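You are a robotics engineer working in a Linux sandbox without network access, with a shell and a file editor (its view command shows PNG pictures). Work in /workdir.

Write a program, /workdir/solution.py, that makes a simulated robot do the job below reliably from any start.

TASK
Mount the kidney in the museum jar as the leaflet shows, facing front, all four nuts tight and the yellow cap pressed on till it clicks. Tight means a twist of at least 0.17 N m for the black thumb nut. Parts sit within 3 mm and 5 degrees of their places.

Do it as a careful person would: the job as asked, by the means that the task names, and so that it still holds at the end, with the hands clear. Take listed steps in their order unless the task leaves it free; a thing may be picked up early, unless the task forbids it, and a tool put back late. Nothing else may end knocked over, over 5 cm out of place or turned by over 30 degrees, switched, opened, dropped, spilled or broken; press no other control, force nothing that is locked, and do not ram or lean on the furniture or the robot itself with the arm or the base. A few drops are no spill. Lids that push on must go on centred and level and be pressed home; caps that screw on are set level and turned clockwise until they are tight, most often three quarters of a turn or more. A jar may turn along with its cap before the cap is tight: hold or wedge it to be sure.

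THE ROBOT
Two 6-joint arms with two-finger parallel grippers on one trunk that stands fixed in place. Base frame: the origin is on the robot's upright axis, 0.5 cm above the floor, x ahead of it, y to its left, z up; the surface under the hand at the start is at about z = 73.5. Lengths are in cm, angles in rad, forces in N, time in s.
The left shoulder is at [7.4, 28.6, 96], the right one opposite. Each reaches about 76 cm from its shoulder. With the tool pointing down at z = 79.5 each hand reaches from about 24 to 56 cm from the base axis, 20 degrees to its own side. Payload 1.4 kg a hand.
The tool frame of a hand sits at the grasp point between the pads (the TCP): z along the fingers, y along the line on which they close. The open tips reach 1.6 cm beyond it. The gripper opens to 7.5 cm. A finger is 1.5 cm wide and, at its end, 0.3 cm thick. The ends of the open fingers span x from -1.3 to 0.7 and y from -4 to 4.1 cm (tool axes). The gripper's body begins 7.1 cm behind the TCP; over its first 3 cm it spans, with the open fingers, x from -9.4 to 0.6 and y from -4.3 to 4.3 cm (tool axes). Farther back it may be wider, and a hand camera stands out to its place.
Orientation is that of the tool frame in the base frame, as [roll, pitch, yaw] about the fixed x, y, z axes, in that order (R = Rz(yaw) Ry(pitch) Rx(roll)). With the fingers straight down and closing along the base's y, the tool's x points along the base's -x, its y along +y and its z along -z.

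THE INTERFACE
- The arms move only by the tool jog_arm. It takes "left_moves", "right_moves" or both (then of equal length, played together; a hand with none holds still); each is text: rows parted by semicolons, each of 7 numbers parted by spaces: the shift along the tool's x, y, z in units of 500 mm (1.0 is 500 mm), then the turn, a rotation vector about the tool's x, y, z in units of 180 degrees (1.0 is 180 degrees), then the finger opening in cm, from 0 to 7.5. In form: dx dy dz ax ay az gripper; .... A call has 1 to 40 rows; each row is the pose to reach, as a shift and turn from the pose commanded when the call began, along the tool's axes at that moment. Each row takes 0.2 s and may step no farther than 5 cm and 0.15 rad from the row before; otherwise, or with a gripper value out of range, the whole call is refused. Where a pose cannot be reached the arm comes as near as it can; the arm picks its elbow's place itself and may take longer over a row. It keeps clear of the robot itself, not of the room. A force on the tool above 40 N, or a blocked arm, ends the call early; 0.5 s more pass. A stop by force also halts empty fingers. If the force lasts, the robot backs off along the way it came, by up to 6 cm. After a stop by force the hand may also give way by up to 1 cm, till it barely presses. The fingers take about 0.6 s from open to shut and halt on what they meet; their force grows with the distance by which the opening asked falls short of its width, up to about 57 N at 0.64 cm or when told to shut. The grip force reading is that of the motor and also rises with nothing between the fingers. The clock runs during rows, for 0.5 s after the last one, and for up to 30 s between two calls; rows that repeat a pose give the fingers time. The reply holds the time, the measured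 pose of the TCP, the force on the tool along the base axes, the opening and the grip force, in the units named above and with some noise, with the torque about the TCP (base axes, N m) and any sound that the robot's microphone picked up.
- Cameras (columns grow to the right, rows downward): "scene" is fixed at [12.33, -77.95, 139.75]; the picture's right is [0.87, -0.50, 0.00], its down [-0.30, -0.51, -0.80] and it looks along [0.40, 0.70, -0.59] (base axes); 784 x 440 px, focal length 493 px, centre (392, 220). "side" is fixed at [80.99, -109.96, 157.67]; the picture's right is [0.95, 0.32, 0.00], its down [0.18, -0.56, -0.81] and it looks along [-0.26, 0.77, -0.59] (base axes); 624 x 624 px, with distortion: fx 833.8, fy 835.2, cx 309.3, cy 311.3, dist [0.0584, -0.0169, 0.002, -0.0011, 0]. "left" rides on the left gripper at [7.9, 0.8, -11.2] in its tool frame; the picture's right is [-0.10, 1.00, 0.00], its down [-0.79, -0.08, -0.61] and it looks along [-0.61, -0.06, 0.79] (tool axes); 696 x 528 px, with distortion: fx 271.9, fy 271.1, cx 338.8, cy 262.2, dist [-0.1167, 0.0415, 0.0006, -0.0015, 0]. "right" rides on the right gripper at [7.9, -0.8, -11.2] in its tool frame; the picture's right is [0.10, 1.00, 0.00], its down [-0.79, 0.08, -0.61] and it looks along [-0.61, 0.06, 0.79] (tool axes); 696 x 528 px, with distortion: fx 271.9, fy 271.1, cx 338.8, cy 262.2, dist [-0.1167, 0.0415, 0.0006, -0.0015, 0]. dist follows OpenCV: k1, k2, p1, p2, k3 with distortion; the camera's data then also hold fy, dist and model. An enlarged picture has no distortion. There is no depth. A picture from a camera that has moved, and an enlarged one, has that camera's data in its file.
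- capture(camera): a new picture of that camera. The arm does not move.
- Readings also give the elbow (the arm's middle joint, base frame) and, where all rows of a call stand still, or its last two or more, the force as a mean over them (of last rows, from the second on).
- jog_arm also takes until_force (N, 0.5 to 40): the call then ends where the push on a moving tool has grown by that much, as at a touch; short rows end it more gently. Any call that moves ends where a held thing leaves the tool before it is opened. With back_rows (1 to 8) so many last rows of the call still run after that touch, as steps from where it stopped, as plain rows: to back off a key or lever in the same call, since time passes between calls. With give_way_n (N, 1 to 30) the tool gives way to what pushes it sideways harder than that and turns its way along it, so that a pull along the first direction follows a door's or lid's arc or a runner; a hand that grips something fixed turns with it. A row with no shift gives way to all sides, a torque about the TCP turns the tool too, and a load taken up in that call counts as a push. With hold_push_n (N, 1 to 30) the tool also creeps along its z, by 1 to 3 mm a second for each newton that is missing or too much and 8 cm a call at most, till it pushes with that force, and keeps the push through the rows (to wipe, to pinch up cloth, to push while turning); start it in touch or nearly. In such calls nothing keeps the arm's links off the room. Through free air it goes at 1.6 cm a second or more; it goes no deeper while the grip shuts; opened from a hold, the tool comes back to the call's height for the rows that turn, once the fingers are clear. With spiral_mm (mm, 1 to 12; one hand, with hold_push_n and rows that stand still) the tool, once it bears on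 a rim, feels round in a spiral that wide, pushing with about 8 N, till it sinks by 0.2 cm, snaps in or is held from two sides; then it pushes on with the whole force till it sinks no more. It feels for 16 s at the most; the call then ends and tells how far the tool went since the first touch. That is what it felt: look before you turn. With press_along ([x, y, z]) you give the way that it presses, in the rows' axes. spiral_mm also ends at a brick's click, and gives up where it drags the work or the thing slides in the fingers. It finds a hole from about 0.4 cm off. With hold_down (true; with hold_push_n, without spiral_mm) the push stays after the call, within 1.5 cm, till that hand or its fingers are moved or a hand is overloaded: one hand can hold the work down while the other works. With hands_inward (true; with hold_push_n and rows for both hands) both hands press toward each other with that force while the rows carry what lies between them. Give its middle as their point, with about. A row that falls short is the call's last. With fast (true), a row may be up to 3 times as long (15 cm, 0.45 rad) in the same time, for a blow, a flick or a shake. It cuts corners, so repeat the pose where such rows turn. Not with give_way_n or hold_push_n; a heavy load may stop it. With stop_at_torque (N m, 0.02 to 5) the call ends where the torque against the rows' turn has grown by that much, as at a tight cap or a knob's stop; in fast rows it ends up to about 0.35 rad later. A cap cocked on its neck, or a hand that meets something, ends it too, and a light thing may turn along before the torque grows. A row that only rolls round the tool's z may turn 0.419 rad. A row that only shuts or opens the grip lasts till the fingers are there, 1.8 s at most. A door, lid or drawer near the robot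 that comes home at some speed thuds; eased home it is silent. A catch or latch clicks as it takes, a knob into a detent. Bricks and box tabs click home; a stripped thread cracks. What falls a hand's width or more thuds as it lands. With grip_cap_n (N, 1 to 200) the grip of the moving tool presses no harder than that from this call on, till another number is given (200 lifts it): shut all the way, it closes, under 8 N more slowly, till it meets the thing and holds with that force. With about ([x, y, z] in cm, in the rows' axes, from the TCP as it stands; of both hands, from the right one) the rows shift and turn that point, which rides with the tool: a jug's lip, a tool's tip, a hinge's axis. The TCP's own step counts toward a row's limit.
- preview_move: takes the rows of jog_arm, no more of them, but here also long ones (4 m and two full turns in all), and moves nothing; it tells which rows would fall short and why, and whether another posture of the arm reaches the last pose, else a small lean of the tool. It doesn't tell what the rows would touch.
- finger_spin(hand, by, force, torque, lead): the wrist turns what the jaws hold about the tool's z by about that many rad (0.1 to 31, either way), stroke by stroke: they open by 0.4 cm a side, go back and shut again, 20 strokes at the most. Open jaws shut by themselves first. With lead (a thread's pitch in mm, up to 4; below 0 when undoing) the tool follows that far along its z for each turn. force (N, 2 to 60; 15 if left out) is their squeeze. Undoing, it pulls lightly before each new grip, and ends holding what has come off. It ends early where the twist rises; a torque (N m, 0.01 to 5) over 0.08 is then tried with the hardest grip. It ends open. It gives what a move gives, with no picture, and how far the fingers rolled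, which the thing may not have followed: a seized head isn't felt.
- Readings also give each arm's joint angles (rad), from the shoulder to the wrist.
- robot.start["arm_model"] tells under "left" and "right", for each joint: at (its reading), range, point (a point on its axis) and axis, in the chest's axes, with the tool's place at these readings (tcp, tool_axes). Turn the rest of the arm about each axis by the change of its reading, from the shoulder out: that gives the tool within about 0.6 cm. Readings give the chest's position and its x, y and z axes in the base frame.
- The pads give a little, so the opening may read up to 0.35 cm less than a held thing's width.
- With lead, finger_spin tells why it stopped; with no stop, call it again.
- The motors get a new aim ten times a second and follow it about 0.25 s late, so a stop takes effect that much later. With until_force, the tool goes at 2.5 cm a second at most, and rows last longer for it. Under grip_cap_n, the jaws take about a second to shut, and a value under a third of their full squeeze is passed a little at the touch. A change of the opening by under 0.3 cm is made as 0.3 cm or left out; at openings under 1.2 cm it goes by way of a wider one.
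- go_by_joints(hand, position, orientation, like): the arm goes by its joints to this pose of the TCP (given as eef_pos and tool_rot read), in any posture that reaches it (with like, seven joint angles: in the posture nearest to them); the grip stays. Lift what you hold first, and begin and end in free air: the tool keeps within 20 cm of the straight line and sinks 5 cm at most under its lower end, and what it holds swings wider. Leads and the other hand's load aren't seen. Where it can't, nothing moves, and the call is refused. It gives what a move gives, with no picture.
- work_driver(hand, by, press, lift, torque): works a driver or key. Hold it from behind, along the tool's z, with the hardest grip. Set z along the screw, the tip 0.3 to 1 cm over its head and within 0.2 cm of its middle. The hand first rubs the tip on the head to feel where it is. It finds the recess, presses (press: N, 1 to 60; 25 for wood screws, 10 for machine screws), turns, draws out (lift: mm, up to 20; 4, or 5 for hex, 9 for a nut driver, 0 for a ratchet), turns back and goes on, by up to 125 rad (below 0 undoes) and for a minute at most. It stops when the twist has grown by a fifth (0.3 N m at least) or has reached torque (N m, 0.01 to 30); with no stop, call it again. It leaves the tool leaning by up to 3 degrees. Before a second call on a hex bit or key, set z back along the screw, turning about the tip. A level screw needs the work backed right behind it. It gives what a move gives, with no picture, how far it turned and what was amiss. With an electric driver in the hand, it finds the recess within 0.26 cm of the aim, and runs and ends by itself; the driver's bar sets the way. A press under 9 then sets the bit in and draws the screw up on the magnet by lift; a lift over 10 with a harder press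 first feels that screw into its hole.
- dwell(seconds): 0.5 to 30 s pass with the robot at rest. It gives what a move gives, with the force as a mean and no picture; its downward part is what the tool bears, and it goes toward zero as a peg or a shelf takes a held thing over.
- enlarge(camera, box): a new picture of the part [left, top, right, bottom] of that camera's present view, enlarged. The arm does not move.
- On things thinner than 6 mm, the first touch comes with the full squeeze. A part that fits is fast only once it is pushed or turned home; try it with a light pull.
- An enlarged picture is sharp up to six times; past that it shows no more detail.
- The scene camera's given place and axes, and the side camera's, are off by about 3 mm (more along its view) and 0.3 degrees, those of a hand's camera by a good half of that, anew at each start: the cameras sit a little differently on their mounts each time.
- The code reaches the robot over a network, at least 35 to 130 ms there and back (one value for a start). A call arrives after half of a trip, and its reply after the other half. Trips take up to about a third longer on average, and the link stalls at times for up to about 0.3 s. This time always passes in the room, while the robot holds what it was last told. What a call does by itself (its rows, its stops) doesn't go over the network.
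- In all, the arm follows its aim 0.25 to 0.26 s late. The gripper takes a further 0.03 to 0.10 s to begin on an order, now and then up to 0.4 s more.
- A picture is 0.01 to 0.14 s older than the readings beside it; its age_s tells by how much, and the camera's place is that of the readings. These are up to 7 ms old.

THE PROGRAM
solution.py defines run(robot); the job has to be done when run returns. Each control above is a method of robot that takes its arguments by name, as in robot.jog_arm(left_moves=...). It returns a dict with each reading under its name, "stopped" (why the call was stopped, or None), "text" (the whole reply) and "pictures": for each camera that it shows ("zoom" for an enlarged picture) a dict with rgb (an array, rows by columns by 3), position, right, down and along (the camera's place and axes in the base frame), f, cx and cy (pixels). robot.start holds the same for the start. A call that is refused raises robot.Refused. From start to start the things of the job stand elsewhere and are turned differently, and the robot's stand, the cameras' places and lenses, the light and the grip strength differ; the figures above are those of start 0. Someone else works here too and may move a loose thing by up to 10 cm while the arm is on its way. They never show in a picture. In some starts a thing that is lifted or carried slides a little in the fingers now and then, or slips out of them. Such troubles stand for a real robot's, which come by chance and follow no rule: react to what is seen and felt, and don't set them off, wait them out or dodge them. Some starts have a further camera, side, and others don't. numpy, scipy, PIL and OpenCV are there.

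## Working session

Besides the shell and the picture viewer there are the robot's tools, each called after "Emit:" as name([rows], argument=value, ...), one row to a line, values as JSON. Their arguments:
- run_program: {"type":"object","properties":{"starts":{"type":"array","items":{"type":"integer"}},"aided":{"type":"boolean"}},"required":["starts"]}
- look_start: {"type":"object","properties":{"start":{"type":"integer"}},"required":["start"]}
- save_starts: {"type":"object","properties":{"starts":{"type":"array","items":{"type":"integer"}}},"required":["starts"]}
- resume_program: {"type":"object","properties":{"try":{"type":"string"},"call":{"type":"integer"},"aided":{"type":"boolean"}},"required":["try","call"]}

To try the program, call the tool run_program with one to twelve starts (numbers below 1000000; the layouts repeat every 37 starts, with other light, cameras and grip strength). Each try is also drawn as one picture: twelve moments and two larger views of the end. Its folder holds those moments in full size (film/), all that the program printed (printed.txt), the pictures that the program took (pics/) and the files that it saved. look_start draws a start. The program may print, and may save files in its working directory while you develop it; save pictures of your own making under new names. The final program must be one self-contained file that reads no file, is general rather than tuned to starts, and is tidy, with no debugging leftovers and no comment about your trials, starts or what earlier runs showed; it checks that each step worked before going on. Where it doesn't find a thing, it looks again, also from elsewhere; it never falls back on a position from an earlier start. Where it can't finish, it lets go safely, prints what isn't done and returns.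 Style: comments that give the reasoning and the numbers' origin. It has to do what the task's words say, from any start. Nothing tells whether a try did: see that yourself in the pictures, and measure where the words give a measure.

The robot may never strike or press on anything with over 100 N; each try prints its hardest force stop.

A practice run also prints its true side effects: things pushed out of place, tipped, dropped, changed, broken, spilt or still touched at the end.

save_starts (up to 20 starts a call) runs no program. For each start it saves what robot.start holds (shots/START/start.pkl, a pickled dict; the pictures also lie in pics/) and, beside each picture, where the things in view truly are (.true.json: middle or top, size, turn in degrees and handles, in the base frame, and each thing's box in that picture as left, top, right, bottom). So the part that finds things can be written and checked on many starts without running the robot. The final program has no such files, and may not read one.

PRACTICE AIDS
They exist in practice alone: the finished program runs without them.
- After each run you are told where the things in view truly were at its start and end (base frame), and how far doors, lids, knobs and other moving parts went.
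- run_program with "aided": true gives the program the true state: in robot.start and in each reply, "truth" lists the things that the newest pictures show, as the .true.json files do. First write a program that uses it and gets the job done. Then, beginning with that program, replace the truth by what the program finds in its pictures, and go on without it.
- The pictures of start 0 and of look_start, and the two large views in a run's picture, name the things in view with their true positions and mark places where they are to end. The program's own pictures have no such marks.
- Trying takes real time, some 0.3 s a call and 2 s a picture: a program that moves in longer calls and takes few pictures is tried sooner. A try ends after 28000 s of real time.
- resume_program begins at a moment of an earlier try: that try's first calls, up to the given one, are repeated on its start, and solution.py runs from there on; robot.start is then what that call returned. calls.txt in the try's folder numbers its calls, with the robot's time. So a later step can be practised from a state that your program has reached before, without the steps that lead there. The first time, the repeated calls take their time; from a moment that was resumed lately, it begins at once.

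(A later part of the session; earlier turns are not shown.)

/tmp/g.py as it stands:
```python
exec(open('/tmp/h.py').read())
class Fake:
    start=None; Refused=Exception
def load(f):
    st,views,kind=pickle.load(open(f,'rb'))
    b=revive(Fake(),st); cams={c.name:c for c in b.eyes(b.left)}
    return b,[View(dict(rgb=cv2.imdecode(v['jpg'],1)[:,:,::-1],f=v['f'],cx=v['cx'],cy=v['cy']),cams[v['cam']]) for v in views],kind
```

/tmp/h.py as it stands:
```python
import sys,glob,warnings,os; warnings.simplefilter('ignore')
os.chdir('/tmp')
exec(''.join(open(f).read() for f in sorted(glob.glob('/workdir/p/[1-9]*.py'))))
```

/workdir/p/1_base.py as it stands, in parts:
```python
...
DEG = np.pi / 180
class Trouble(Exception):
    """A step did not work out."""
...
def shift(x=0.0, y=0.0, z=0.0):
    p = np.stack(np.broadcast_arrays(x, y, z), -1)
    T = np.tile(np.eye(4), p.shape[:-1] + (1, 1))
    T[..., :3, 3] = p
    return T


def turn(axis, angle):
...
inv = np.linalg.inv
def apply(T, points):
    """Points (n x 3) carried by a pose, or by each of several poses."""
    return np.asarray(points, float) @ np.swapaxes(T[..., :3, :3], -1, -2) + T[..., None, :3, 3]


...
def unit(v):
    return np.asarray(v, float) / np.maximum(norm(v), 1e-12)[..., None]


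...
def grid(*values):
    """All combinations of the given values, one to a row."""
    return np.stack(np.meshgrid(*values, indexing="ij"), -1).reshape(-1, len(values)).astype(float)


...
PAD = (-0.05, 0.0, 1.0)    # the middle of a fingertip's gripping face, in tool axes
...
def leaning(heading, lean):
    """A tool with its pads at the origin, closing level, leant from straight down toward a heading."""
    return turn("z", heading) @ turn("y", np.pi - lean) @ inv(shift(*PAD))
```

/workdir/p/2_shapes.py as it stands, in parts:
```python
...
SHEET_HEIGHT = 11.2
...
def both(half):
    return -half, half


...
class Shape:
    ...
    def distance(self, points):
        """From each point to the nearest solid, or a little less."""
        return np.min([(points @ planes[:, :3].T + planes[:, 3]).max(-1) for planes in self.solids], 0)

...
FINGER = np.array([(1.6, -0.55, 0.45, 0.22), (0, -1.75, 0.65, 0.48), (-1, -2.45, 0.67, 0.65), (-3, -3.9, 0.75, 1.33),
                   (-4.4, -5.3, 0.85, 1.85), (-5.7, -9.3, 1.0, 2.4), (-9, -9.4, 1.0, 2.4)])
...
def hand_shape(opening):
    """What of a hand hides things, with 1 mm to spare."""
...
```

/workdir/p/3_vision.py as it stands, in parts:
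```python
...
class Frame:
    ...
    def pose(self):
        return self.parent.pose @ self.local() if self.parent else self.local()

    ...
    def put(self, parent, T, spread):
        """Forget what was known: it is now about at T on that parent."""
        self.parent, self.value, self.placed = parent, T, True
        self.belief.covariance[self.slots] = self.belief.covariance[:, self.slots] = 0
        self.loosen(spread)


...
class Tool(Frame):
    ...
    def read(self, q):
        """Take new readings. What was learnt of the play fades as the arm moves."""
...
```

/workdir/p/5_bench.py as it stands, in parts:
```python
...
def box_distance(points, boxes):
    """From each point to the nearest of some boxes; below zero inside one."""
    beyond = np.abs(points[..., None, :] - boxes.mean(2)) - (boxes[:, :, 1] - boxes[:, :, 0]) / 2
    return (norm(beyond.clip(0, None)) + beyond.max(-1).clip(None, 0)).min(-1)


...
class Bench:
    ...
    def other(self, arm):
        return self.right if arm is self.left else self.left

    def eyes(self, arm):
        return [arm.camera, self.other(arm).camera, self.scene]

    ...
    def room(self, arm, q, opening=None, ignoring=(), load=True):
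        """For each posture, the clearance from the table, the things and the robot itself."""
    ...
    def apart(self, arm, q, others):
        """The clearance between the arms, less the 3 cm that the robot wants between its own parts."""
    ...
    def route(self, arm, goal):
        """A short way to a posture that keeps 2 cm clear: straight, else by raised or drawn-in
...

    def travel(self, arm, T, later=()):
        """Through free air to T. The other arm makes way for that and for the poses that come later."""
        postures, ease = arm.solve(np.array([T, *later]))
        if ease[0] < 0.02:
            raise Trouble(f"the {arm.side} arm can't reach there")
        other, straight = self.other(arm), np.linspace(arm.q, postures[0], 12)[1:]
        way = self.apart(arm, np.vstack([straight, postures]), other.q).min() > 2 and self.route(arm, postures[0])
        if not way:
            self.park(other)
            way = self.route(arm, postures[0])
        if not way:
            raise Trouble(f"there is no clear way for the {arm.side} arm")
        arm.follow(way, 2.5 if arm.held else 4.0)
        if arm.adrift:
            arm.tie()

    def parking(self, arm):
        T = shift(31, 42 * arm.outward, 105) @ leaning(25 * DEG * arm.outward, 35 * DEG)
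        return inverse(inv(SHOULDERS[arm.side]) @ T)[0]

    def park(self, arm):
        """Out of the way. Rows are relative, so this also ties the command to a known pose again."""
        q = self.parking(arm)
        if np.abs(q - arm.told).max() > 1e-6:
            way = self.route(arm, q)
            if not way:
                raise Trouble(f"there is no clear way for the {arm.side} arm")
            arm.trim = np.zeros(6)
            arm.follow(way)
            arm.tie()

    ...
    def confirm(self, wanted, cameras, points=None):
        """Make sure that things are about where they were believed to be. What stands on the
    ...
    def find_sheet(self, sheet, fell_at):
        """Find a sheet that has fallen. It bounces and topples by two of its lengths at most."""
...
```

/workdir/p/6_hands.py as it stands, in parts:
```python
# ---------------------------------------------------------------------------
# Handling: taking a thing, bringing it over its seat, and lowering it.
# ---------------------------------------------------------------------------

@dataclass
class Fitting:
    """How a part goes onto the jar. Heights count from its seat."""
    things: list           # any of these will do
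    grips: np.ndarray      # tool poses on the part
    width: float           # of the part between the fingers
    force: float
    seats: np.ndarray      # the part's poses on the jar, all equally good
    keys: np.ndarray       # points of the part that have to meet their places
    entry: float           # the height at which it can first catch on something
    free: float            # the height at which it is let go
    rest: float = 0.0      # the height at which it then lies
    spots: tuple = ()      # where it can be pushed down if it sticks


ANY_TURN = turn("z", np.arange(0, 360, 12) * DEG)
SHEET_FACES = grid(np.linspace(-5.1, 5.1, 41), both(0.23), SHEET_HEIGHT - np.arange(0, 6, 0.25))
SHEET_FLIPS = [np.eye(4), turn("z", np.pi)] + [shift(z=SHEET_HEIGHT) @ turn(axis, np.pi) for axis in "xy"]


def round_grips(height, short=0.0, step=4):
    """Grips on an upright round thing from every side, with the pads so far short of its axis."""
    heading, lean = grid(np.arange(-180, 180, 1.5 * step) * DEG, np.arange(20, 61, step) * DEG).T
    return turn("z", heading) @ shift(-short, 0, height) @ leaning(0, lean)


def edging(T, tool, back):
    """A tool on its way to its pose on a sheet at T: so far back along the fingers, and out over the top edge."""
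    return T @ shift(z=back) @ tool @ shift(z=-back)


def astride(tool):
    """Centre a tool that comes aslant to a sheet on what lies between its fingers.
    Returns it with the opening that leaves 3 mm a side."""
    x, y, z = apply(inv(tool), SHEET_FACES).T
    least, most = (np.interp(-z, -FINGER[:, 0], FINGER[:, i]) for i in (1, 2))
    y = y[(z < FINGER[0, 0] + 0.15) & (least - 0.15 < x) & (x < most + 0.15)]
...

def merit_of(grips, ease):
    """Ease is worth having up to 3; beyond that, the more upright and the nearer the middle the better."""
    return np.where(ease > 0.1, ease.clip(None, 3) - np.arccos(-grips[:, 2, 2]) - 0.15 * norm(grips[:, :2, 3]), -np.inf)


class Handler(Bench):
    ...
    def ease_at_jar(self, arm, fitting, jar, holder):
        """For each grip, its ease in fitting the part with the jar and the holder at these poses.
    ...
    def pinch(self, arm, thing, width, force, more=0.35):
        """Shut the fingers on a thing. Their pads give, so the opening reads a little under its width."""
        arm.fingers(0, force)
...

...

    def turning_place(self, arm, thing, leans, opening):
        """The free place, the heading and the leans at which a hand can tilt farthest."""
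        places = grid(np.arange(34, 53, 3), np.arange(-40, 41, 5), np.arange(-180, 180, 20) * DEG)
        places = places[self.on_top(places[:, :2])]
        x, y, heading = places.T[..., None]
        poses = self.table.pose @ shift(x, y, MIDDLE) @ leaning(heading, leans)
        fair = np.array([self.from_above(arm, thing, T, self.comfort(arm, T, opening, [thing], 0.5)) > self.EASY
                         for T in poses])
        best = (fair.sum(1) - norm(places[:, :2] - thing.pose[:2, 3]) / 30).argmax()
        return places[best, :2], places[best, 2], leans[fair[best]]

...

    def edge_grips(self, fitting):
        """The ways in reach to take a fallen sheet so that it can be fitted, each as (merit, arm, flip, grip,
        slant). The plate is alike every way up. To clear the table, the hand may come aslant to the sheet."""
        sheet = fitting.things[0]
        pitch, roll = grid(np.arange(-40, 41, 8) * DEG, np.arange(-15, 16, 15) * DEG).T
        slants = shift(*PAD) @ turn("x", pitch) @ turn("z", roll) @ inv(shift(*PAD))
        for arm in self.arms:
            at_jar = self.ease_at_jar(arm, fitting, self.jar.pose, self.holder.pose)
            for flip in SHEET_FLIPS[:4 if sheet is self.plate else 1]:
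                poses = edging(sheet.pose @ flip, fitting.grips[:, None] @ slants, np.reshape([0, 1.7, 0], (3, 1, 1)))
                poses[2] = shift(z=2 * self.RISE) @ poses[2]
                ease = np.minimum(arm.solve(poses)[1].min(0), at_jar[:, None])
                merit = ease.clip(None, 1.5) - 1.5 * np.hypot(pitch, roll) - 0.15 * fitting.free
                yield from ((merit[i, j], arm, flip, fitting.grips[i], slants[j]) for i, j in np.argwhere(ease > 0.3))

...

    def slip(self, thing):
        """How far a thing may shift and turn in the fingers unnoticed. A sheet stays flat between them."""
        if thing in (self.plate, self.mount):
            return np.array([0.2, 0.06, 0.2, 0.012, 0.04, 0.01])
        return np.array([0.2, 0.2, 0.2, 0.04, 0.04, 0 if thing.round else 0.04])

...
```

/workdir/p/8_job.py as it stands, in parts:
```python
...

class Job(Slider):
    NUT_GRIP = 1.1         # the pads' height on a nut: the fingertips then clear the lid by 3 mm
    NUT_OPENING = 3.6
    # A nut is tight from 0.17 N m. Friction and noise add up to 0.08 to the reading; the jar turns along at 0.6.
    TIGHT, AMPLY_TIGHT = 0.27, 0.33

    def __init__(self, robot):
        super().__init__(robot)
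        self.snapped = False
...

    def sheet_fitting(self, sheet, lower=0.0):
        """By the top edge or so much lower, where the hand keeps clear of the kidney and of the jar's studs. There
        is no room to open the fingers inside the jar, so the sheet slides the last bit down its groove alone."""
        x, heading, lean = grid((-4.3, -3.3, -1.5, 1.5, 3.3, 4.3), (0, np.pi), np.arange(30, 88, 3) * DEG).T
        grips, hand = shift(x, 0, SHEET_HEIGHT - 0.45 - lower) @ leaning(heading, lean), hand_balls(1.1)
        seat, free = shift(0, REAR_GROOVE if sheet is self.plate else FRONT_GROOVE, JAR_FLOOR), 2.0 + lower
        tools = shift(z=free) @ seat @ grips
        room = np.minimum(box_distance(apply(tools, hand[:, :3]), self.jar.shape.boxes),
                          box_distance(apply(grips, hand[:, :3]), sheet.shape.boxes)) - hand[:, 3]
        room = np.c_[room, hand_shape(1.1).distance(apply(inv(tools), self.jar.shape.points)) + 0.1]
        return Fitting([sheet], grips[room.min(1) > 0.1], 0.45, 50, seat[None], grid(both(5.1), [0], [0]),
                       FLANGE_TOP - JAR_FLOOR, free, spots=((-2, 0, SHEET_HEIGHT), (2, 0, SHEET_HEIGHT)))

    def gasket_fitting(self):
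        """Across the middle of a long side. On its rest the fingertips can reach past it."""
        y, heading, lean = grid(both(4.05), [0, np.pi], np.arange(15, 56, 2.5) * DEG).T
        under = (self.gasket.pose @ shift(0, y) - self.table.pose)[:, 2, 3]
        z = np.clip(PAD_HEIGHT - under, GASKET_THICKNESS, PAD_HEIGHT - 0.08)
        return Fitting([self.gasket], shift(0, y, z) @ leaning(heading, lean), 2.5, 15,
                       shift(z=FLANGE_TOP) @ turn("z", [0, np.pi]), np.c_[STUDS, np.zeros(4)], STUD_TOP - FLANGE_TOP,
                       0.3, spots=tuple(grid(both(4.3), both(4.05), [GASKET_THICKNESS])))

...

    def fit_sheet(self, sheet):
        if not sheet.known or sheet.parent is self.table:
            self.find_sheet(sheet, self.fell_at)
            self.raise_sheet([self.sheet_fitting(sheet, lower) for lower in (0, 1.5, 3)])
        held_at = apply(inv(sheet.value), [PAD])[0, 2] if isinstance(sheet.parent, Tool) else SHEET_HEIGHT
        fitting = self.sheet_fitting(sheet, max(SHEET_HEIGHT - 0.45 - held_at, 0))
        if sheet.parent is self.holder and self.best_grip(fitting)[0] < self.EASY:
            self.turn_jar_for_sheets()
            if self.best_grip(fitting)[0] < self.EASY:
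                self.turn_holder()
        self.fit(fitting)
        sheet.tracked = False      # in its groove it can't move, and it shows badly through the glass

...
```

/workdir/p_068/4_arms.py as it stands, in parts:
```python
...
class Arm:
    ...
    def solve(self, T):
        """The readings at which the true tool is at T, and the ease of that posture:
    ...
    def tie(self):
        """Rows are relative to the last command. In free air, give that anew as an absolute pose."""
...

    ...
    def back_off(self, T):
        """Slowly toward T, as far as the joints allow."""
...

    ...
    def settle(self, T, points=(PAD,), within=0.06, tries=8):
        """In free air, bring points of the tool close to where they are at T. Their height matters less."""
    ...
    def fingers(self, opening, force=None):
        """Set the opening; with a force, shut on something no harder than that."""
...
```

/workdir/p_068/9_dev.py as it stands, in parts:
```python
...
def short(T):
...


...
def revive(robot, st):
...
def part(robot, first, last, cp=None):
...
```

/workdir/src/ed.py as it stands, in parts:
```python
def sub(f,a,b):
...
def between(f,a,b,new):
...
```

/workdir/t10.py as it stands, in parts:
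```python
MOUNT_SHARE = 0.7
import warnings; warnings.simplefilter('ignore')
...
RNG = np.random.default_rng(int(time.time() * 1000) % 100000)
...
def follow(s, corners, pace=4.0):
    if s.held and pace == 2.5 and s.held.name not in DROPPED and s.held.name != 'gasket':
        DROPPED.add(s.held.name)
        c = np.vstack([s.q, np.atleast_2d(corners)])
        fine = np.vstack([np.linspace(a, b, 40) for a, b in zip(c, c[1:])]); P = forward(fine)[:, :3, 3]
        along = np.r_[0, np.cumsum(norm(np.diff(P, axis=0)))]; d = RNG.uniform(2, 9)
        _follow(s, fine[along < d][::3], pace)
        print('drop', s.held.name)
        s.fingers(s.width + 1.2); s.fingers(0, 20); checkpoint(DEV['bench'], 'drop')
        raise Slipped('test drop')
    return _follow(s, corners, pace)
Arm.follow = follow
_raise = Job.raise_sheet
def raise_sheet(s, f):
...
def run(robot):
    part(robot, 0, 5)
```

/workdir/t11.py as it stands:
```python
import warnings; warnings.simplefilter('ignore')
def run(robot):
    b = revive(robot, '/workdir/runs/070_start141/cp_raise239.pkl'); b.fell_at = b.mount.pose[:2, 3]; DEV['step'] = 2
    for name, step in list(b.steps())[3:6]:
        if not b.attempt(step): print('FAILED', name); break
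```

Emit:
resume_program(try="070_start141", call=239)

```text
start 141: the program ran to its end; ended at 355 s after 132 calls; force stops 0; side effects: none; picture: runs/071_start141/film.png
truly, at the start (base frame, cm): blue backing plate middle [65.8, 11.9, 80.9], turned -104.0 degrees; kidney mount middle [59.0, 13.6, 80.9], turned -104.0 degrees; red fibre gasket middle [42.6, 16.4, 76.1], turned -108.0 degrees; clear jar lid middle [57.3, -30.6, 75.9], turned -33.0 degrees; black thumb nut middle [37.1, -18.3, 75.2], turned 17.0 degrees; black thumb nut middle [31.7, -27.8, 75.2], turned -35.0 degrees; black thumb nut middle [42.0, -21.2, 75.2], turned -7.0 degrees; black thumb nut middle [37.1, -31.4, 75.2], turned 107.0 degrees; yellow filler cap middle [29.7, -33.5, 75.3], turned 103.0 degrees; museum jar middle [51.9, -6.8, 82.9], turned -97.0 degrees; gasket rest middle [42.6, 16.4, 75.2], turned -108.0 degrees
truly, at the end (base frame, cm): blue backing plate middle [53.1, -6.7, 82.3], turned -89.0 degrees; kidney mount middle [51.5, 10.2, 76.6], turned -79.0 degrees; red fibre gasket middle [42.5, 16.2, 76.1], turned -108.0 degrees; clear jar lid middle [57.3, -30.6, 75.9], turned -33.0 degrees; black thumb nut middle [37.1, -18.3, 75.2], turned 17.0 degrees; black thumb nut middle [31.7, -27.8, 75.2], turned -35.0 degrees; black thumb nut middle [42.0, -21.2, 75.2], turned -7.0 degrees; black thumb nut middle [37.1, -31.4, 75.2], turned 107.0 degrees; yellow filler cap middle [29.7, -33.5, 75.3], turned 103.0 degrees; gasket rest middle [41.7, 17.0, 75.2], turned -112.0 degrees; museum jar middle [51.1, -6.8, 82.9], turned -89.0 degrees
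Mishap: the kidney mount has fallen so that the fingers can't get at it
Mishap: the kidney mount has fallen so that the fingers can't get at it
Mishap: the kidney mount has fallen so that the fingers can't get at it
Mishap: the kidney mount has fallen so that the fingers can't get at it
Mishap: the kidney mount has fallen so that the fingers can't get at it
FAILED the kidney mount in the front groove
```

```bash
cd /workdir && for s in 141 143 146 147 149; do ls runs/070_start$s/cp_raise* | head -1; done; cat > /tmp/d.py <<'E'
exec(open('/tmp/g.py').read())
def log(*a): pass
def cases():
  for k in 1,0:
    for s in range(1,24,2):
      f='/tmp/lie_%d_%d.pkl'%(s,k)
      if not os.path.exists(f) or s==3 or (s,k)==(9,0): continue
      b,_,_=load(f)
      if k: b.plate.placed=False
      yield (s,k),b,(b.plate,b.mount)[k]
  for s,k in (141,1),(143,1),(146,1),(147,0),(149,0):
      b=revive(Fake(),sorted(glob.glob('/workdir/runs/070_start%d/cp_raise*'%s))[0]); yield (s,k),b,(b.plate,b.mount)[k]
E
cat > /tmp/e.py <<'E'
exec(open('/tmp/d.py').read())
SHEET_FACES = grid(np.linspace(-5.1, 5.1, 41), both(0.23), np.linspace(0, SHEET_HEIGHT, 45))
spots=[(x,z) for x in np.linspace(-4.6,4.6,5) for z in np.linspace(0.5,10.7,5) if abs(x)>4.5 or abs(z-5.6)>5]
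G=[]
for x,z in spots:
    for h in 0,np.pi:
        for lean in np.arange(0,360,15)*DEG:
            g=shift(x,0,z)@leaning(h,lean); p=apply(g,[(0,0,-0.3)])[0]
            if abs(p[0])>5.1 or abs(p[2]-5.6)>5.6: G.append(g)
G=np.array(G); print(len(G))
pitch, roll = grid(np.arange(-40, 41, 8) * DEG, np.arange(-15, 16, 15) * DEG).T
slants = shift(*PAD) @ turn("x", pitch) @ turn("z", roll) @ inv(shift(*PAD))
for key,b,sheet in cases():
    t0=time.time(); opts=[]
    for arm in b.arms:
        P=sheet.pose@G[:,None]@slants
        ease=np.min([arm.solve(T)[1] for T in (P,P@shift(z=-2.5),shift(z=7)@P)],0)
        merit=ease.clip(None,1.5)-1.5*np.hypot(pitch,roll)
        opts+=[(merit[i,j],arm,i,j) for i,j in np.argwhere(ease>0.3)]
    n=0
    for m,arm,i,j in sorted(opts,key=lambda o:-o[0]):
        tool,opening=astride(G[i]@slants[j]); n+=1
        if opening<3.5 and b.room(arm,arm.solve(sheet.pose@tool@shift(z=[0,-2.5]))[0],opening,[b.other(arm)]).min()>0.05:
            print(key,'%.2f'%m,arm.side,short(G[i]),'%.0f %.0f'%(pitch[j]/DEG,roll[j]/DEG),'%.1f'%opening,n,len(opts),'%.1fs'%(time.time()-t0)); break
    else: print(key,'none',len(opts),'%.1fs'%(time.time()-t0))
E
python3 /tmp/e.py
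```

```text
runs/070_start141/cp_raise239.pkl
runs/070_start143/cp_raise222.pkl
runs/070_start146/cp_raise303.pkl
runs/070_start147/cp_raise171.pkl
runs/070_start149/cp_raise102.pkl
336
(1, 1) 1.08 left (-5.55 0.00 0.81 | 180.0 -75.0 -0.0) -16 0 1.6 126 2439 0.6s
(5, 1) 1.08 left (-5.58 0.00 2.84 | 0.0 -75.0 180.0) -16 0 1.6 138 2250 0.7s
(7, 1) 1.50 left (-1.41 -0.00 11.16 | 180.0 60.0 -0.0) 0 0 1.6 12 1553 0.3s
(9, 1) 1.29 left (-5.60 0.00 3.10 | 180.0 -90.0 0.0) -8 0 1.6 24 1909 0.3s
(11, 1) 1.29 left (-4.55 -0.00 11.70 | 180.0 0.0 -0.0) -8 0 1.6 5 2033 0.3s
(15, 1) 1.50 left (-5.49 0.00 6.06 | 180.0 60.0 180.0) 0 0 1.6 9 624 0.3s
(17, 1) 1.29 left (-5.60 0.00 0.55 | 180.0 -90.0 0.0) -8 0 1.6 33 2501 0.3s
(19, 1) 1.08 left (-4.14 0.00 11.59 | 180.0 -30.0 180.0) 16 0 1.8 197 2496 0.8s
(21, 1) 0.93 left (5.44 0.00 1.04 | 180.0 -60.0 180.0) 16 -15 1.6 567 2435 1.9s
(23, 1) 1.50 left (-5.14 0.00 6.44 | 180.0 30.0 180.0) 0 0 1.6 7 1030 0.3s
(1, 0) 1.11 left (5.06 -0.00 2.16 | 0.0 30.0 180.0) 0 15 1.6 335 1865 1.3s
(5, 0) 1.50 left (-4.91 0.00 -0.45 | 0.0 -15.0 180.0) 0 0 1.6 1 1459 0.3s
(7, 0) 1.29 left (-5.49 0.00 6.06 | 180.0 60.0 180.0) 8 0 1.6 112 1745 0.6s
(11, 0) none 2435 7.3s
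(13, 0) 1.50 left (-4.55 0.00 -0.50 | 0.0 0.0 0.0) 0 0 1.6 1 2428 0.3s
(15, 0) 1.29 left (5.55 -0.00 2.74 | 0.0 75.0 180.0) -8 0 1.6 9 428 0.3s
(17, 0) none 1379 3.8s
(19, 0) 1.29 left (-1.46 0.00 11.24 | 180.0 -60.0 180.0) -8 0 2.1 5 1836 0.3s
(21, 0) 1.50 left (-0.84 0.00 11.24 | 180.0 -60.0 -0.0) 0 0 1.6 7 1493 0.3s
(23, 0) none 1249 3.6s
(141, 1) 1.08 left (-5.58 0.00 5.39 | 0.0 -75.0 180.0) -16 0 1.6 54 2089 0.4s
(143, 1) 0.87 right (-1.41 0.00 0.04 | 0.0 -60.0 0.0) 24 0 2.4 707 2049 2.3s
(146, 1) none 1562 4.5s
(147, 0) 1.48 left (5.06 0.00 11.59 | 180.0 -30.0 180.0) 0 0 1.6 33 2365 0.4s
(149, 0) none 1456 4.6s
```

```bash
cd /workdir && cp -r p p_071 && diff <(sed -n '/def sheet_fitting/,/def gasket_fitting/p' p_068/8_job.py) <(sed -n '/def sheet_fitting/,/def gasket_fitting/p' p/8_job.py) > /dev/null; python3 - <<'E'
import sys; sys.path.insert(0,'src')
from ed import *
old=open('p_068/8_job.py').read()
between('8_job.py','    def sheet_fitting(','    def gasket_fitting',old[old.index('    def sheet_fitting('):old.index('    def gasket_fitting')])
between('8_job.py','    def fit_sheet(','        if sheet.parent is self.holder and','''    def fit_sheet(self, sheet):
        fitting = self.sheet_fitting(sheet)
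        if not sheet.known or sheet.parent is self.table:
            self.find_sheet(sheet, self.fell_at)
        if sheet.parent is self.table or self.makeshift:
            self.regain(fitting)
''')
h=open('p/6_hands.py').read()
moved=h[h.index('    def turning_place('):h.index('    def edge_grips(')]
between('6_hands.py','    def turning_place(','    def slip(self','')
between('6_hands.py','def edging(','def merit_of(','')
between('6_hands.py','SHEET_FACES =','\n\ndef round_grips','')
sub('8_job.py','class Job(Slider):','class Job(Gatherer):')
open('p/7z_fallen.py','w').write('''# ---------------------------------------------------------------------------
# Gathering up what has slipped out. A nut or the cap is tipped upright. A sheet
# is taken wherever it stands free, and passed from hand to hand till one of
# them holds it by its top.
# ---------------------------------------------------------------------------

SHEET_MIDDLE = np.array([0, 0, SHEET_HEIGHT / 2])
SHEET_FACES = grid(np.linspace(-5.1, 5.1, 41), both(0.23), np.linspace(0, SHEET_HEIGHT, 45))
SHEET_FLIPS = [np.eye(4), turn("z", np.pi)] + [shift(z=SHEET_HEIGHT) @ turn(axis, np.pi) for axis in "xy"]


def side_grips(sheet):
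    """Grips 6 mm inside a sheet's sides and corners, from outside and clear of the kidney."""
    x, z, heading, lean = grid(both(4.5), np.linspace(0.6, SHEET_HEIGHT - 0.6, 4), (0, np.pi),
                               np.arange(0, 360, 15) * DEG).T
    grips = shift(x, 0, z) @ leaning(heading, lean)
    outside = box_distance(apply(grips, [(0, 0, -0.3)])[:, 0], sheet.shape.boxes) > 0
    return grips[outside & (hand_shape(1.1).distance(apply(inv(grips), sheet.shape.points)).min(1) > 0)]


def edging(tool, back):
    """A tool on its way to its pose on a sheet: so far back along the fingers, and out from the middle."""
    outward = unit(apply(tool, [PAD])[..., 0, :] - SHEET_MIDDLE)
    return shift(*np.moveaxis(back * outward, -1, 0)) @ tool @ shift(z=-back)


def astride(tool):
    """Centre a tool that comes aslant to a sheet on what lies between its fingers.
    Returns it with the opening that leaves 3 mm a side or more."""
    x, y, z = apply(inv(tool), SHEET_FACES).T
    least, most = (np.interp(-z, -FINGER[:, 0], FINGER[:, i]) for i in (1, 2))
    y = y[(z < FINGER[0, 0] + 0.15) & (least - 0.15 < x) & (x < most + 0.15)]
    return tool @ shift(0, (y.min() + y.max()) / 2), max(np.ptp(y) + 0.6, 1.7)


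class Gatherer(Slider):
    def __init__(self, robot):
        super().__init__(robot)
        self.makeshift = False     # whether a sheet is held in a grip with which it can't be fitted

'''+moved+'''    def offers(self, giver):
        """Some hundred poses in free air between the arms in which a hand can hold out its sheet."""
        x, y, z, inward, lean, roll = self.belief.random.uniform((30, -6, 18, 0, 0.4, -2), (50, 14, 32, 1.6, 1.7, 2),
                                                                 (600, 6)).T
        poses = (self.table.pose @ shift(x, y * giver.outward, z) @ leaning(-inward * giver.outward, lean)
                 @ turn("z", roll))
        q, ease = giver.solve(poses)
        return poses[ease > 1][self.room(giver, q[ease > 1], ignoring=[self.other(giver)]) > 4]

    def regrips(self, arm, fitting, bases, slants):
        """The ways in an arm's reach to take a sheet, with what bears it at one of some poses. A grip with which
        it can be fitted has most merit; a low one leaves room for that. The plate is alike every way up."""
        sheet = fitting.things[0]
        final = fitting.grips[self.ease_at_jar(arm, fitting, self.jar.pose, self.holder.pose) > self.EASY]
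        grips = np.concatenate([final, side_grips(sheet)])
        worth = np.where(np.arange(len(grips)) < len(final), 0.6, -0.03 * grips[:, 2, 3])
        for flip in SHEET_FLIPS[:4 if sheet is self.plate else 1]:
            ease = np.min([arm.solve(bases @ sheet.value @ flip @ edging(grips[:, None] @ slants, back))[1]
                           for back in (0, 2)], 0)
            merit = ease.clip(None, 1.5) + worth[:, None] - 4 * Rotation.from_matrix(slants[:, :3, :3]).magnitude() ** 2
            for i, j in np.argwhere(ease > self.EASY):
                yield merit[i, j], arm, bases[j], flip, grips[i], slants[j], i < len(final)

    def plan_regrip(self, fitting, giver):
        """The best way with room enough to take a sheet from the giving hand, or else from where it lies.
        There the fingers may come aslant to it, so that the hand clears the table."""
        sheet = fitting.things[0]
        pitch, roll = grid(np.arange(-32, 33, 8) * DEG, np.arange(-15, 16, 15) * DEG).T
        slants = shift(*PAD) @ turn("x", pitch) @ turn("z", roll) @ inv(shift(*PAD))
        choices = np.broadcast_arrays(*((self.offers(giver), np.eye(4)) if giver else (self.table.pose, slants)))
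        options = [option for arm in self.arms if arm is not giver for option in self.regrips(arm, fitting, *choices)]
        for _, arm, base, flip, grip, slant, final in sorted(options, key=lambda option: -option[0]):
            (tool, opening), T = astride(grip @ slant), base @ sheet.value @ flip
            q, ease = arm.solve(np.array([T @ tool, T @ edging(tool, 2), shift(z=self.RISE) @ T @ tool]))
            if (ease.min() > 0.3 and self.room(arm, q, opening, [sheet, self.other(arm)]).min() > 0.1
                    and (not giver or self.apart(arm, q[:2], giver.solve(base)[0]).min() > 1)):
                log('regrip %.2f' % _, arm.side, short(base), short(grip), short(slant), opening, final, len(options))
                return arm, base, flip, grip, tool, opening, final
        raise Trouble(f"the fingers can't get at the {sheet.name}")

    def regain(self, fitting):
        """Get a fallen sheet into a grip with which it can be fitted. Off the table it is held lightly
        till it has swung square to the fingers, lest it be levered against what it lies on."""
        sheet = fitting.things[0]
        for _ in range(5):
            giver = next((arm for arm in self.arms if arm.held), None)
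            arm, base, flip, grip, tool, opening, final = self.plan_regrip(fitting, giver)
            sheet.put(sheet.parent, sheet.value @ flip, self.slip(sheet))
            arm.fingers(opening)
            if giver:
                self.travel(giver, base)
                self.go(arm, arm.solve(sheet.pose @ edging(tool, 2))[0])
            else:
                self.travel(arm, sheet.pose @ edging(tool, 2), [sheet.pose @ tool])
            for back in 2, 1, 0:
                self.confirm([sheet], self.eyes(arm))
                arm.settle(sheet.pose @ edging(tool, back), within=0.1)
            self.pinch(arm, sheet, fitting.width, fitting.force if giver else 20, more=opening - 1)
            log('shut', arm.width)
            given = inv(sheet.value)
            self.landings = self.landings[:1] if giver else [(self.table, sheet.value)]
            sheet.put(arm.tool, inv(grip), 2 * self.slip(sheet))
            arm.held, self.makeshift = sheet, not final
            if giver:
                giver.held = None
                giver.fingers(fitting.width + self.SPARE)
                giver.back_off(giver.pose @ inv(given) @ edging(given, 3))
            else:
                arm.back_off(shift(z=2 * self.RISE) @ arm.pose)
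                self.pinch(arm, sheet, fitting.width, fitting.force)
            self.confirm([sheet], self.eyes(arm))
            log('in hand', short(inv(sheet.value)))
            if final:
                return
        raise Trouble(f"I can't get hold of the top of the {sheet.name}")


''')
between('5_bench.py','    def travel(self','    def parking(','''    def go(self, arm, q, way=None):
        """Through free air to a posture, more slowly with a load."""
        way = way or self.route(arm, q)
        if not way:
            raise Trouble(f"there is no clear way for the {arm.side} arm")
        arm.follow(way, 2.5 if arm.held else 4.0)

    def travel(self, arm, T, later=()):
        """Through free air to T. The other arm makes way for that and for the poses that come later."""
        postures, ease = arm.solve(np.array([T, *later]))
        if ease[0] < 0.02:
            raise Trouble(f"the {arm.side} arm can't reach there")
        other, straight = self.other(arm), np.linspace(arm.q, postures[0], 12)[1:]
        way = self.apart(arm, np.vstack([straight, postures]), other.q).min() > 2 and self.route(arm, postures[0])
        if not way:
            self.park(other)
        self.go(arm, postures[0], way)
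        if arm.adrift:
            arm.tie()

''')
sub('5_bench.py','''            way = self.route(arm, q)
            if not way:
                raise Trouble(f"there is no clear way for the {arm.side} arm")
            arm.trim = np.zeros(6)
            arm.follow(way)
''','''            arm.trim = np.zeros(6)
            self.go(arm, q)
''')
E
sed -n 15,35p p/6_hands.py
cat > /tmp/e.py <<'E'
exec(open('/tmp/d.py').read())
def log(*a): print('   ',' '.join(' '.join(map(str,a)).split()))
for key,b,sheet in cases():
    print(key); f=b.sheet_fitting(sheet); giver=None
    for _ in range(5):
        t0=time.time()
        try: arm,base,flip,grip,tool,opening,final=b.plan_regrip(f,giver)
        except Trouble: break
        if time.time()-t0>8: print('    %.0fs'%(time.time()-t0))
        sheet.put(arm.tool,inv(grip),b.slip(sheet)); arm.held=sheet
        if giver: giver.held=None
        giver=arm
        if final: break
print(resource.getrusage(resource.RUSAGE_SELF).ru_maxrss//1024)
E
python3 /tmp/e.py 2>&1 | sed -E 's/\([-0-9. ]+\| [-0-9. ]+\) \(/(/' | cut -c1-130
```

```text
    free: float            # the height at which it is let go
    rest: float = 0.0      # the height at which it then lies
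    spots: tuple = ()      # where it can be pushed down if it sticks


ANY_TURN = turn("z", np.arange(0, 360, 12) * DEG)


def round_grips(height, short=0.0, step=4):
    """Grips on an upright round thing from every side, with the pads so far short of its axis."""
    heading, lean = grid(np.arange(-180, 180, 1.5 * step) * DEG, np.arange(20, 61, step) * DEG).T
    return turn("z", heading) @ shift(-short, 0, height) @ leaning(0, lean)


def merit_of(grips, ease):
    """Ease is worth having up to 3; beyond that, the more upright and the nearer the middle the better."""
    return np.where(ease > 0.1, ease.clip(None, 3) - np.arccos(-grips[:, 2, 2]) - 0.15 * norm(grips[:, :2, 3]), -np.inf)


class Handler(Bench):
    EASY = 0.7         # the ease that leaves room for the corrections of a fine move
(1, 1)
    regrip 1.08 left (-5.48 0.00 3.72 | 0.0 -75.0 180.0) (0.00 -0.28 0.04 | -16.0 0.0 0.0) 1.7 False 1060
    regrip 1.51 right (4.55 0.00 -0.40 | 0.0 0.0 0.0) (0.00 0.00 0.00 | 0.0 0.0 0.0) 1.7 False 5827
    regrip 2.10 left (-5.14 0.00 11.30 | 180.0 54.0 180.0) (0.00 0.00 0.00 | 0.0 0.0 0.0) 1.7 True 7531
(5, 1)
    regrip 1.08 left (-5.48 0.00 3.72 | 0.0 -75.0 180.0) (0.00 -0.28 0.04 | -16.0 0.0 0.0) 1.7 False 826
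    regrip 1.51 right (4.55 0.00 -0.40 | 0.0 0.0 0.0) (0.00 0.00 0.00 | 0.0 0.0 0.0) 1.7 False 5852
    regrip 2.10 left (-4.93 0.00 11.53 | 180.0 36.0 180.0) (0.00 0.00 0.00 | 0.0 0.0 0.0) 1.7 True 9146
(7, 1)
    regrip 1.47 left (5.34 0.00 1.14 | 180.0 -60.0 180.0) (0.00 0.00 0.00 | 0.0 0.0 0.0) 1.7 False 740
    regrip 1.51 right (-4.45 0.00 -0.40 | 0.0 0.0 0.0) (0.00 0.00 0.00 | 0.0 0.0 0.0) 1.7 False 6010
    regrip 2.10 left (-5.08 0.00 11.38 | 180.0 48.0 180.0) (0.00 0.00 0.00 | 0.0 0.0 0.0) 1.7 True 5977
(9, 1)
    regrip 1.31 left (-5.48 0.00 3.72 | 0.0 -75.0 180.0) (0.00 -0.14 0.01 | -8.0 0.0 0.0) 1.7 False 628
    regrip 2.10 right (4.30 -0.00 10.75 | 180.0 87.0 -0.0) (0.00 0.00 0.00 | 0.0 0.0 0.0) 1.7 True 6452
(11, 1)
    regrip 1.08 left (-4.19 -0.00 11.55 | 180.0 15.0 -0.0) (0.00 -0.14 0.01 | -8.0 0.0 0.0) 1.7 False 988
    regrip 1.51 right (-4.45 0.00 -0.40 | 0.0 0.0 0.0) (0.00 0.00 0.00 | 0.0 0.0 0.0) 1.7 False 9775
    20s
    regrip 2.10 left (-5.17 0.00 11.25 | 180.0 57.0 180.0) (0.00 0.00 0.00 | 0.0 0.0 0.0) 1.7 True 5011
(15, 1)
    regrip 2.10 left (-5.23 0.00 11.11 | 180.0 66.0 180.0) (0.00 0.00 0.00 | 0.0 0.0 0.0) 1.7 True 700
(17, 1)
    regrip 1.40 left (-5.50 0.00 0.65 | 180.0 -90.0 0.0) (0.00 -0.14 0.01 | -8.0 0.0 0.0) 1.7 False 1315
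    regrip 2.10 right (-3.39 -0.00 11.16 | 180.0 63.0 -0.0) (0.00 0.00 0.00 | 0.0 0.0 0.0) 1.7 True 4157
(19, 1)
    regrip 1.79 right (2.24 -0.00 11.42 | 180.0 45.0 -0.0) (0.00 -0.28 0.04 | -16.0 0.0 0.0) 1.7 True 1516
(21, 1)
    regrip 0.76 left (-5.17 0.00 1.34 | 180.0 -45.0 -0.0) (0.00 -0.41 0.09 | -24.0 0.0 0.0) 2.0459393410075553 False 1069
    regrip 2.10 right (-2.33 -0.00 11.01 | 180.0 72.0 -0.0) (0.00 0.00 0.00 | 0.0 0.0 0.0) 1.7 True 6572
(23, 1)
    regrip 2.10 left (-5.25 0.00 11.06 | 180.0 69.0 180.0) (0.00 0.00 0.00 | 0.0 0.0 0.0) 1.7 True 496
(1, 0)
    regrip 1.14 left (5.45 -0.00 0.29 | 0.0 75.0 180.0) (-0.00 -0.13 0.01 | -7.7 2.1 14.9) 1.7 False 3030
    regrip 1.51 right (-4.45 0.00 -0.40 | 0.0 0.0 0.0) (0.00 0.00 0.00 | 0.0 0.0 0.0) 1.7 False 24052
    regrip 2.10 left (-5.30 0.00 10.86 | 180.0 81.0 180.0) (0.00 0.00 0.00 | 0.0 0.0 0.0) 1.7 True 24141
(5, 0)
    regrip 2.10 left (-4.97 0.00 11.50 | 180.0 39.0 180.0) (0.00 0.00 0.00 | 0.0 0.0 0.0) 1.7 True 3358
(7, 0)
    regrip 1.13 left (-5.17 0.00 3.19 | 0.0 45.0 0.0) (-0.00 0.01 0.00 | 0.0 0.0 15.0) 1.7 False 3039
    regrip 2.10 right (-3.43 -0.00 11.25 | 180.0 57.0 -0.0) (0.00 0.00 0.00 | 0.0 0.0 0.0) 1.7 True 22279
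(11, 0)
    TROUBLE the fingers can't get at the blue plate
(13, 0)
    regrip 2.10 left (-5.30 0.00 10.86 | 180.0 81.0 180.0) (0.00 0.00 0.00 | 0.0 0.0 0.0) 1.7 True 4759
(15, 0)
    regrip 1.39 left (5.34 0.00 1.14 | 180.0 -60.0 180.0) (0.00 -0.14 0.01 | -8.0 0.0 0.0) 1.7 False 764
    regrip 1.51 right (-4.45 0.00 -0.40 | 0.0 0.0 0.0) (0.00 0.00 0.00 | 0.0 0.0 0.0) 1.7 False 26588
    regrip 2.10 left (-5.30 0.00 10.86 | 180.0 81.0 180.0) (0.00 0.00 0.00 | 0.0 0.0 0.0) 1.7 True 25398
(17, 0)
    TROUBLE the fingers can't get at the blue plate
(19, 0)
    regrip 2.02 left (0.59 0.00 11.16 | 180.0 63.0 180.0) (0.00 0.14 0.01 | 8.0 0.0 0.0) 1.7 True 3520
(21, 0)
    regrip 2.10 left (2.39 0.00 11.16 | 180.0 63.0 180.0) (0.00 0.00 0.00 | 0.0 0.0 0.0) 1.7 True 2565
(23, 0)
    TROUBLE the fingers can't get at the blue plate
(141, 1)
    regrip 0.80 left (-5.50 0.00 3.98 | 180.0 -90.0 0.0) (-0.00 -0.29 0.04 | -15.5 -4.1 -14.4) 1.7618633997902333 False 935
    regrip 2.10 right (-3.43 -0.00 11.25 | 180.0 57.0 -0.0) (0.00 0.00 0.00 | 0.0 0.0 0.0) 1.7 True 5594
(143, 1)
    regrip 0.52 right (-3.61 0.00 0.14 | 0.0 -60.0 0.0) (-0.00 0.42 0.09 | 23.3 -6.0 13.8) 3.0418505169159338 False 681
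    regrip 2.10 left (-4.97 0.00 11.50 | 180.0 39.0 180.0) (0.00 0.00 0.00 | 0.0 0.0 0.0) 1.7 True 6524
(146, 1)
    TROUBLE the fingers can't get at the kidney mount
(147, 0)
    regrip 1.43 left (4.96 -0.00 -0.29 | 0.0 30.0 180.0) (0.00 -0.14 0.01 | -8.0 0.0 0.0) 1.7 False 3619
    regrip 2.10 right (-3.37 -0.00 11.11 | 180.0 66.0 -0.0) (0.00 0.00 0.00 | 0.0 0.0 0.0) 1.7 True 24011
(149, 0)
    TROUBLE the fingers can't get at the blue plate
217
```

```bash
cd /workdir && ./mk t11.py
```

```text
(no output)
```

Emit:
resume_program(try="070_start141", call=239)

```text
start 141: the program ran to its end; ended at 539 s after 255 calls; force stops 0; side effects: none; picture: runs/072_start141/film.png
truly, at the start (base frame, cm): blue backing plate middle [65.8, 11.9, 80.9], turned -104.0 degrees; kidney mount middle [59.0, 13.6, 80.9], turned -104.0 degrees; red fibre gasket middle [42.6, 16.4, 76.1], turned -108.0 degrees; clear jar lid middle [57.3, -30.6, 75.9], turned -33.0 degrees; black thumb nut middle [37.1, -18.3, 75.2], turned 17.0 degrees; black thumb nut middle [31.7, -27.8, 75.2], turned -35.0 degrees; black thumb nut middle [42.0, -21.2, 75.2], turned -7.0 degrees; black thumb nut middle [37.1, -31.4, 75.2], turned 107.0 degrees; yellow filler cap middle [29.7, -33.5, 75.3], turned 103.0 degrees; museum jar middle [51.9, -6.8, 82.9], turned -97.0 degrees; gasket rest middle [42.6, 16.4, 75.2], turned -108.0 degrees
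truly, at the end (base frame, cm): blue backing plate middle [53.1, -6.7, 82.3], turned -89.0 degrees; kidney mount middle [50.5, -6.9, 82.3], turned -89.0 degrees; red fibre gasket middle [51.2, -6.8, 88.7], turned -89.0 degrees; clear jar lid middle [57.3, -30.6, 75.9], turned -33.0 degrees; black thumb nut middle [37.1, -18.3, 75.2], turned 17.0 degrees; black thumb nut middle [31.7, -27.8, 75.2], turned -35.0 degrees; black thumb nut middle [42.0, -21.2, 75.2], turned -7.0 degrees; black thumb nut middle [37.1, -31.4, 75.2], turned 107.0 degrees; yellow filler cap middle [29.7, -33.5, 75.3], turned 103.0 degrees; museum jar middle [51.1, -6.8, 82.9], turned -89.0 degrees; plate holder middle [62.1, 12.9, 76.2], turned -106.0 degrees; gasket rest middle [41.7, 17.0, 75.2], turned -112.0 degrees
```

```bash
cd /workdir && ./L 072.141 'regrip' 'guess|lower' 190 | head -50
```

```text
[251 12s] regrip 0.68 left (-0.00 -0.00 74.68 | -0.0 0.0 -0.0) (-5.50 0.00 3.98 | 180.0 -90.0 0.0) (0.00 -0.41 0.09 | -24.0 0.0 0.0) 1.7 False 929
[256 18s] o049 0.2s l:0.74 r:0.75 kidney (57.11 11.25 3.70 | 99.1 -0.2 -78.8) d0.02
[261 21s] o050 0.2s l:0.71 r:0.74 kidney (57.09 11.24 3.70 | 99.1 -0.1 -78.8) d0.02
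[265 24s] o051 0.2s l:0.68 r:0.74 kidney (57.10 11.27 3.70 | 99.1 -0.1 -78.8) d0.04
[271 27s] shut 0.71
[276 32s] o052 0.7s l:0.74 r:0.75 kidney (-3.78 0.01 5.71 | -64.4 -89.6 -115.4) d0.29
[276 32s] in hand (-5.72 0.06 3.76 | 46.0 -89.7 133.6)
[276 33s] regrip 2.10 right (44.06 2.40 105.73 | -89.5 -12.9 -156.1) (-3.43 -0.00 11.25 | 180.0 57.0 -0.0) (0.00 0.00 0.00 | 0.0 0.0 0.0) 1.7 True 5332
[283 46s] o053 0.7s r:0.78 l:0.63 s:0.65 kidney (-3.78 0.01 5.63 | 28.1 -89.7 152.2) d0.08
[289 50s] o054 0.3s r:0.80 l:0.64 s:0.67 kidney (-3.78 0.01 5.63 | 24.1 -89.7 156.2) d0.00
[296 55s] o055 0.5s r:0.79 l:0.64 s:0.65 kidney (-3.78 0.01 5.63 | 20.2 -89.7 160.1) d0.00
[301 58s] shut 0.42
[307 64s] o056 0.5s r:0.80 l:0.80 s:0.62 kidney (11.35 0.04 3.23 | -179.9 57.1 0.3) d0.06
[307 64s] in hand (-3.45 -0.00 11.28 | -179.7 57.1 0.5)
[320 82s] o057 1.7s r:0.73/0.70 l:0.20/0.78 kidney (11.33 -0.01 3.22 | -179.7 56.9 0.4) d0.06; jar (51.37 -6.77 0.00 | 0.0 0.0 -88.9) d0.02
[320 82s] inspect [-0.11 0.25 12.78 0.49 0.3 0.12] doubt 0.069
[332 93s] o058 1.9s r:0.67/0.75 l:0.23/0.80 kidney (11.29 -0.02 3.21 | -179.7 56.6 0.4) d0.05; jar (51.38 -6.77 0.00 | 0.0 0.0 -88.9) d0.01
[332 93s] inspect [-0.02 0. 11.98 0.1 0.3 0.09] doubt 0.076
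[339 100s] rub [ 0.02 0.04 11.99 0.39 0.07 -0.01]
[340 100s] rub [-0. 0.01 11.97 -0.07 -0.05 0.02]
[341 101s] rub [-0. -0.02 12. 0.34 0.07 -0.04]
[342 102s] rub [ 0.03 -0.04 11.97 0.07 -0.03 0. ]
[343 102s] rub [ 0.05 -0.04 11.91 -0.18 -0.09 -0.08]
[347 107s] o059 1.5s r:0.71/0.74 l:0.72/0.80 kidney (11.39 -0.02 3.93 | -179.8 52.9 0.3) d0.73; jar (51.39 -6.77 0.00 | 0.0 0.0 -88.9) d0.00
[347 107s] inspect [-0.57 0. 11.52 -0.35 3.74 0.16] doubt 0.027
[355 113s] o060 0.5s r:0.76/0.74 l:0.70/0.81 kidney (11.38 -0.03 3.95 | -179.7 52.8 0.4) d0.03; jar (51.40 -6.78 0.00 | 0.0 0.0 -89.0) d0.01
[355 113s] inspect [-0.06 0.03 12.01 0.24 0.02 0.1 ] doubt 0.023
[365 119s] rub [ 0.11 -0.12 11.79 -0.12 -0.31 0. ]
[366 120s] rub [ 0.06 -0.12 11.51 -0.44 -0.37 -0.06]
[372 124s] rub [ 0.07 -0.03 8.43 0.15 -0.2 0.12]
[373 125s] rub [ 0.01 -0.09 8.3 -0.28 -0.32 0.13]
[374 125s] rub [ 0.11 -0.02 8.22 -0.2 -0.31 0.15]
[377 127s] rub [ 0.11 0.05 6.11 0.29 -0.2 0.23]
[378 128s] rub [ 0.08 -0. 6.07 0.12 -0.19 0.11]
[379 129s] rub [ 0.12 0.04 6.02 0.1 -0.2 0.07]
[380 130s] rub [ 0.05 0.01 6.02 0.04 -0.18 0.06]
[381 130s] rub [ 0.1 0.01 6.07 -0.14 -0.26 0.09]
[393 140s] o061 0.6s r:0.73/0.73 l:0.68/0.80 kidney (11.44 -0.02 3.98 | -179.8 52.9 0.3) d0.07; jar (51.38 -6.77 0.00 | 0.0 0.0 -88.9) d0.02
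[393 140s] inspect [-0.11 0.07 12.01 -0.05 0.13 -0.15] doubt 0.027
[412 156s] o062 3.0s r:0.72/0.64 l:0.79/0.61 s:0.89/0.64 jar (51.34 -6.80 0.00 | 0.0 0.0 -88.9) d0.05; kidney (0.10 0.40 2.16 | 0.3 0.2 -0.2) d0.11
[412 156s] inspect [ 0.1 0.04 -0.04 0.31 0.18 -0.21] doubt 0.021
[412 156s] ===== STEP 4 putting the holder back clock 441.6 MB 201
[412 156s] plan holder -1.7506629267940166 -0.0 (array([ 2.61, 0.86, -26.26]), 'left', '(-5.00 -4.08 3.33 | 180.0 40.0 -90.0)')
[419 163s] o063 0.2s l:0.90 holder (59.89 11.92 -0.00 | 0.0 -0.0 -78.0) d0.03
[422 165s] o064 0.2s l:0.90 holder (59.89 11.91 -0.00 | 0.0 -0.0 -78.0) d0.01
[426 167s] o065 0.2s l:0.89 holder (59.90 11.91 -0.00 | 0.0 -0.0 -78.1) d0.01
[429 169s] o066 0.2s l:0.89 holder (59.90 11.92 -0.00 | 0.0 -0.0 -78.0) d0.00
[431 172s] slide 0.6 0.5 of 4.2 (0.10 0.22 -0.01 | -0.2 -0.2 -3.5) 2.79 [ 0.04 -0.05 -0.07]
[432 173s] slide 1.2 0.9 of 4.2 (-0.07 0.42 -0.02 | -0.4 -0.2 -7.2) 2.79 [-0.02 -0.06 0.06]
[433 174s] slide 1.8 1.5 of 4.2 (-0.13 0.78 -0.04 | -0.8 -0.2 -10.9) 2.79 [ 0. -0.06 0.03]
```

```bash
cd /workdir && python3 - <<'E'
s=open('t10.py').read()
s=s.replace('raise_sheet','regain').replace('d = RNG.uniform(2, 9)','d = RNG.uniform(2, along[-1] + 3)').replace("print('drop', s.held.name)","print('drop', s.held.name, round(d), round(along[-1]))").replace('MOUNT_SHARE = 0.7','MOUNT_SHARE = 0.55').replace('part(robot, 0, 5)','part(robot, 0, 4)')
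open('t10.py','w').write(s)
E
./mk t10.py
```

```text
(no output)
```

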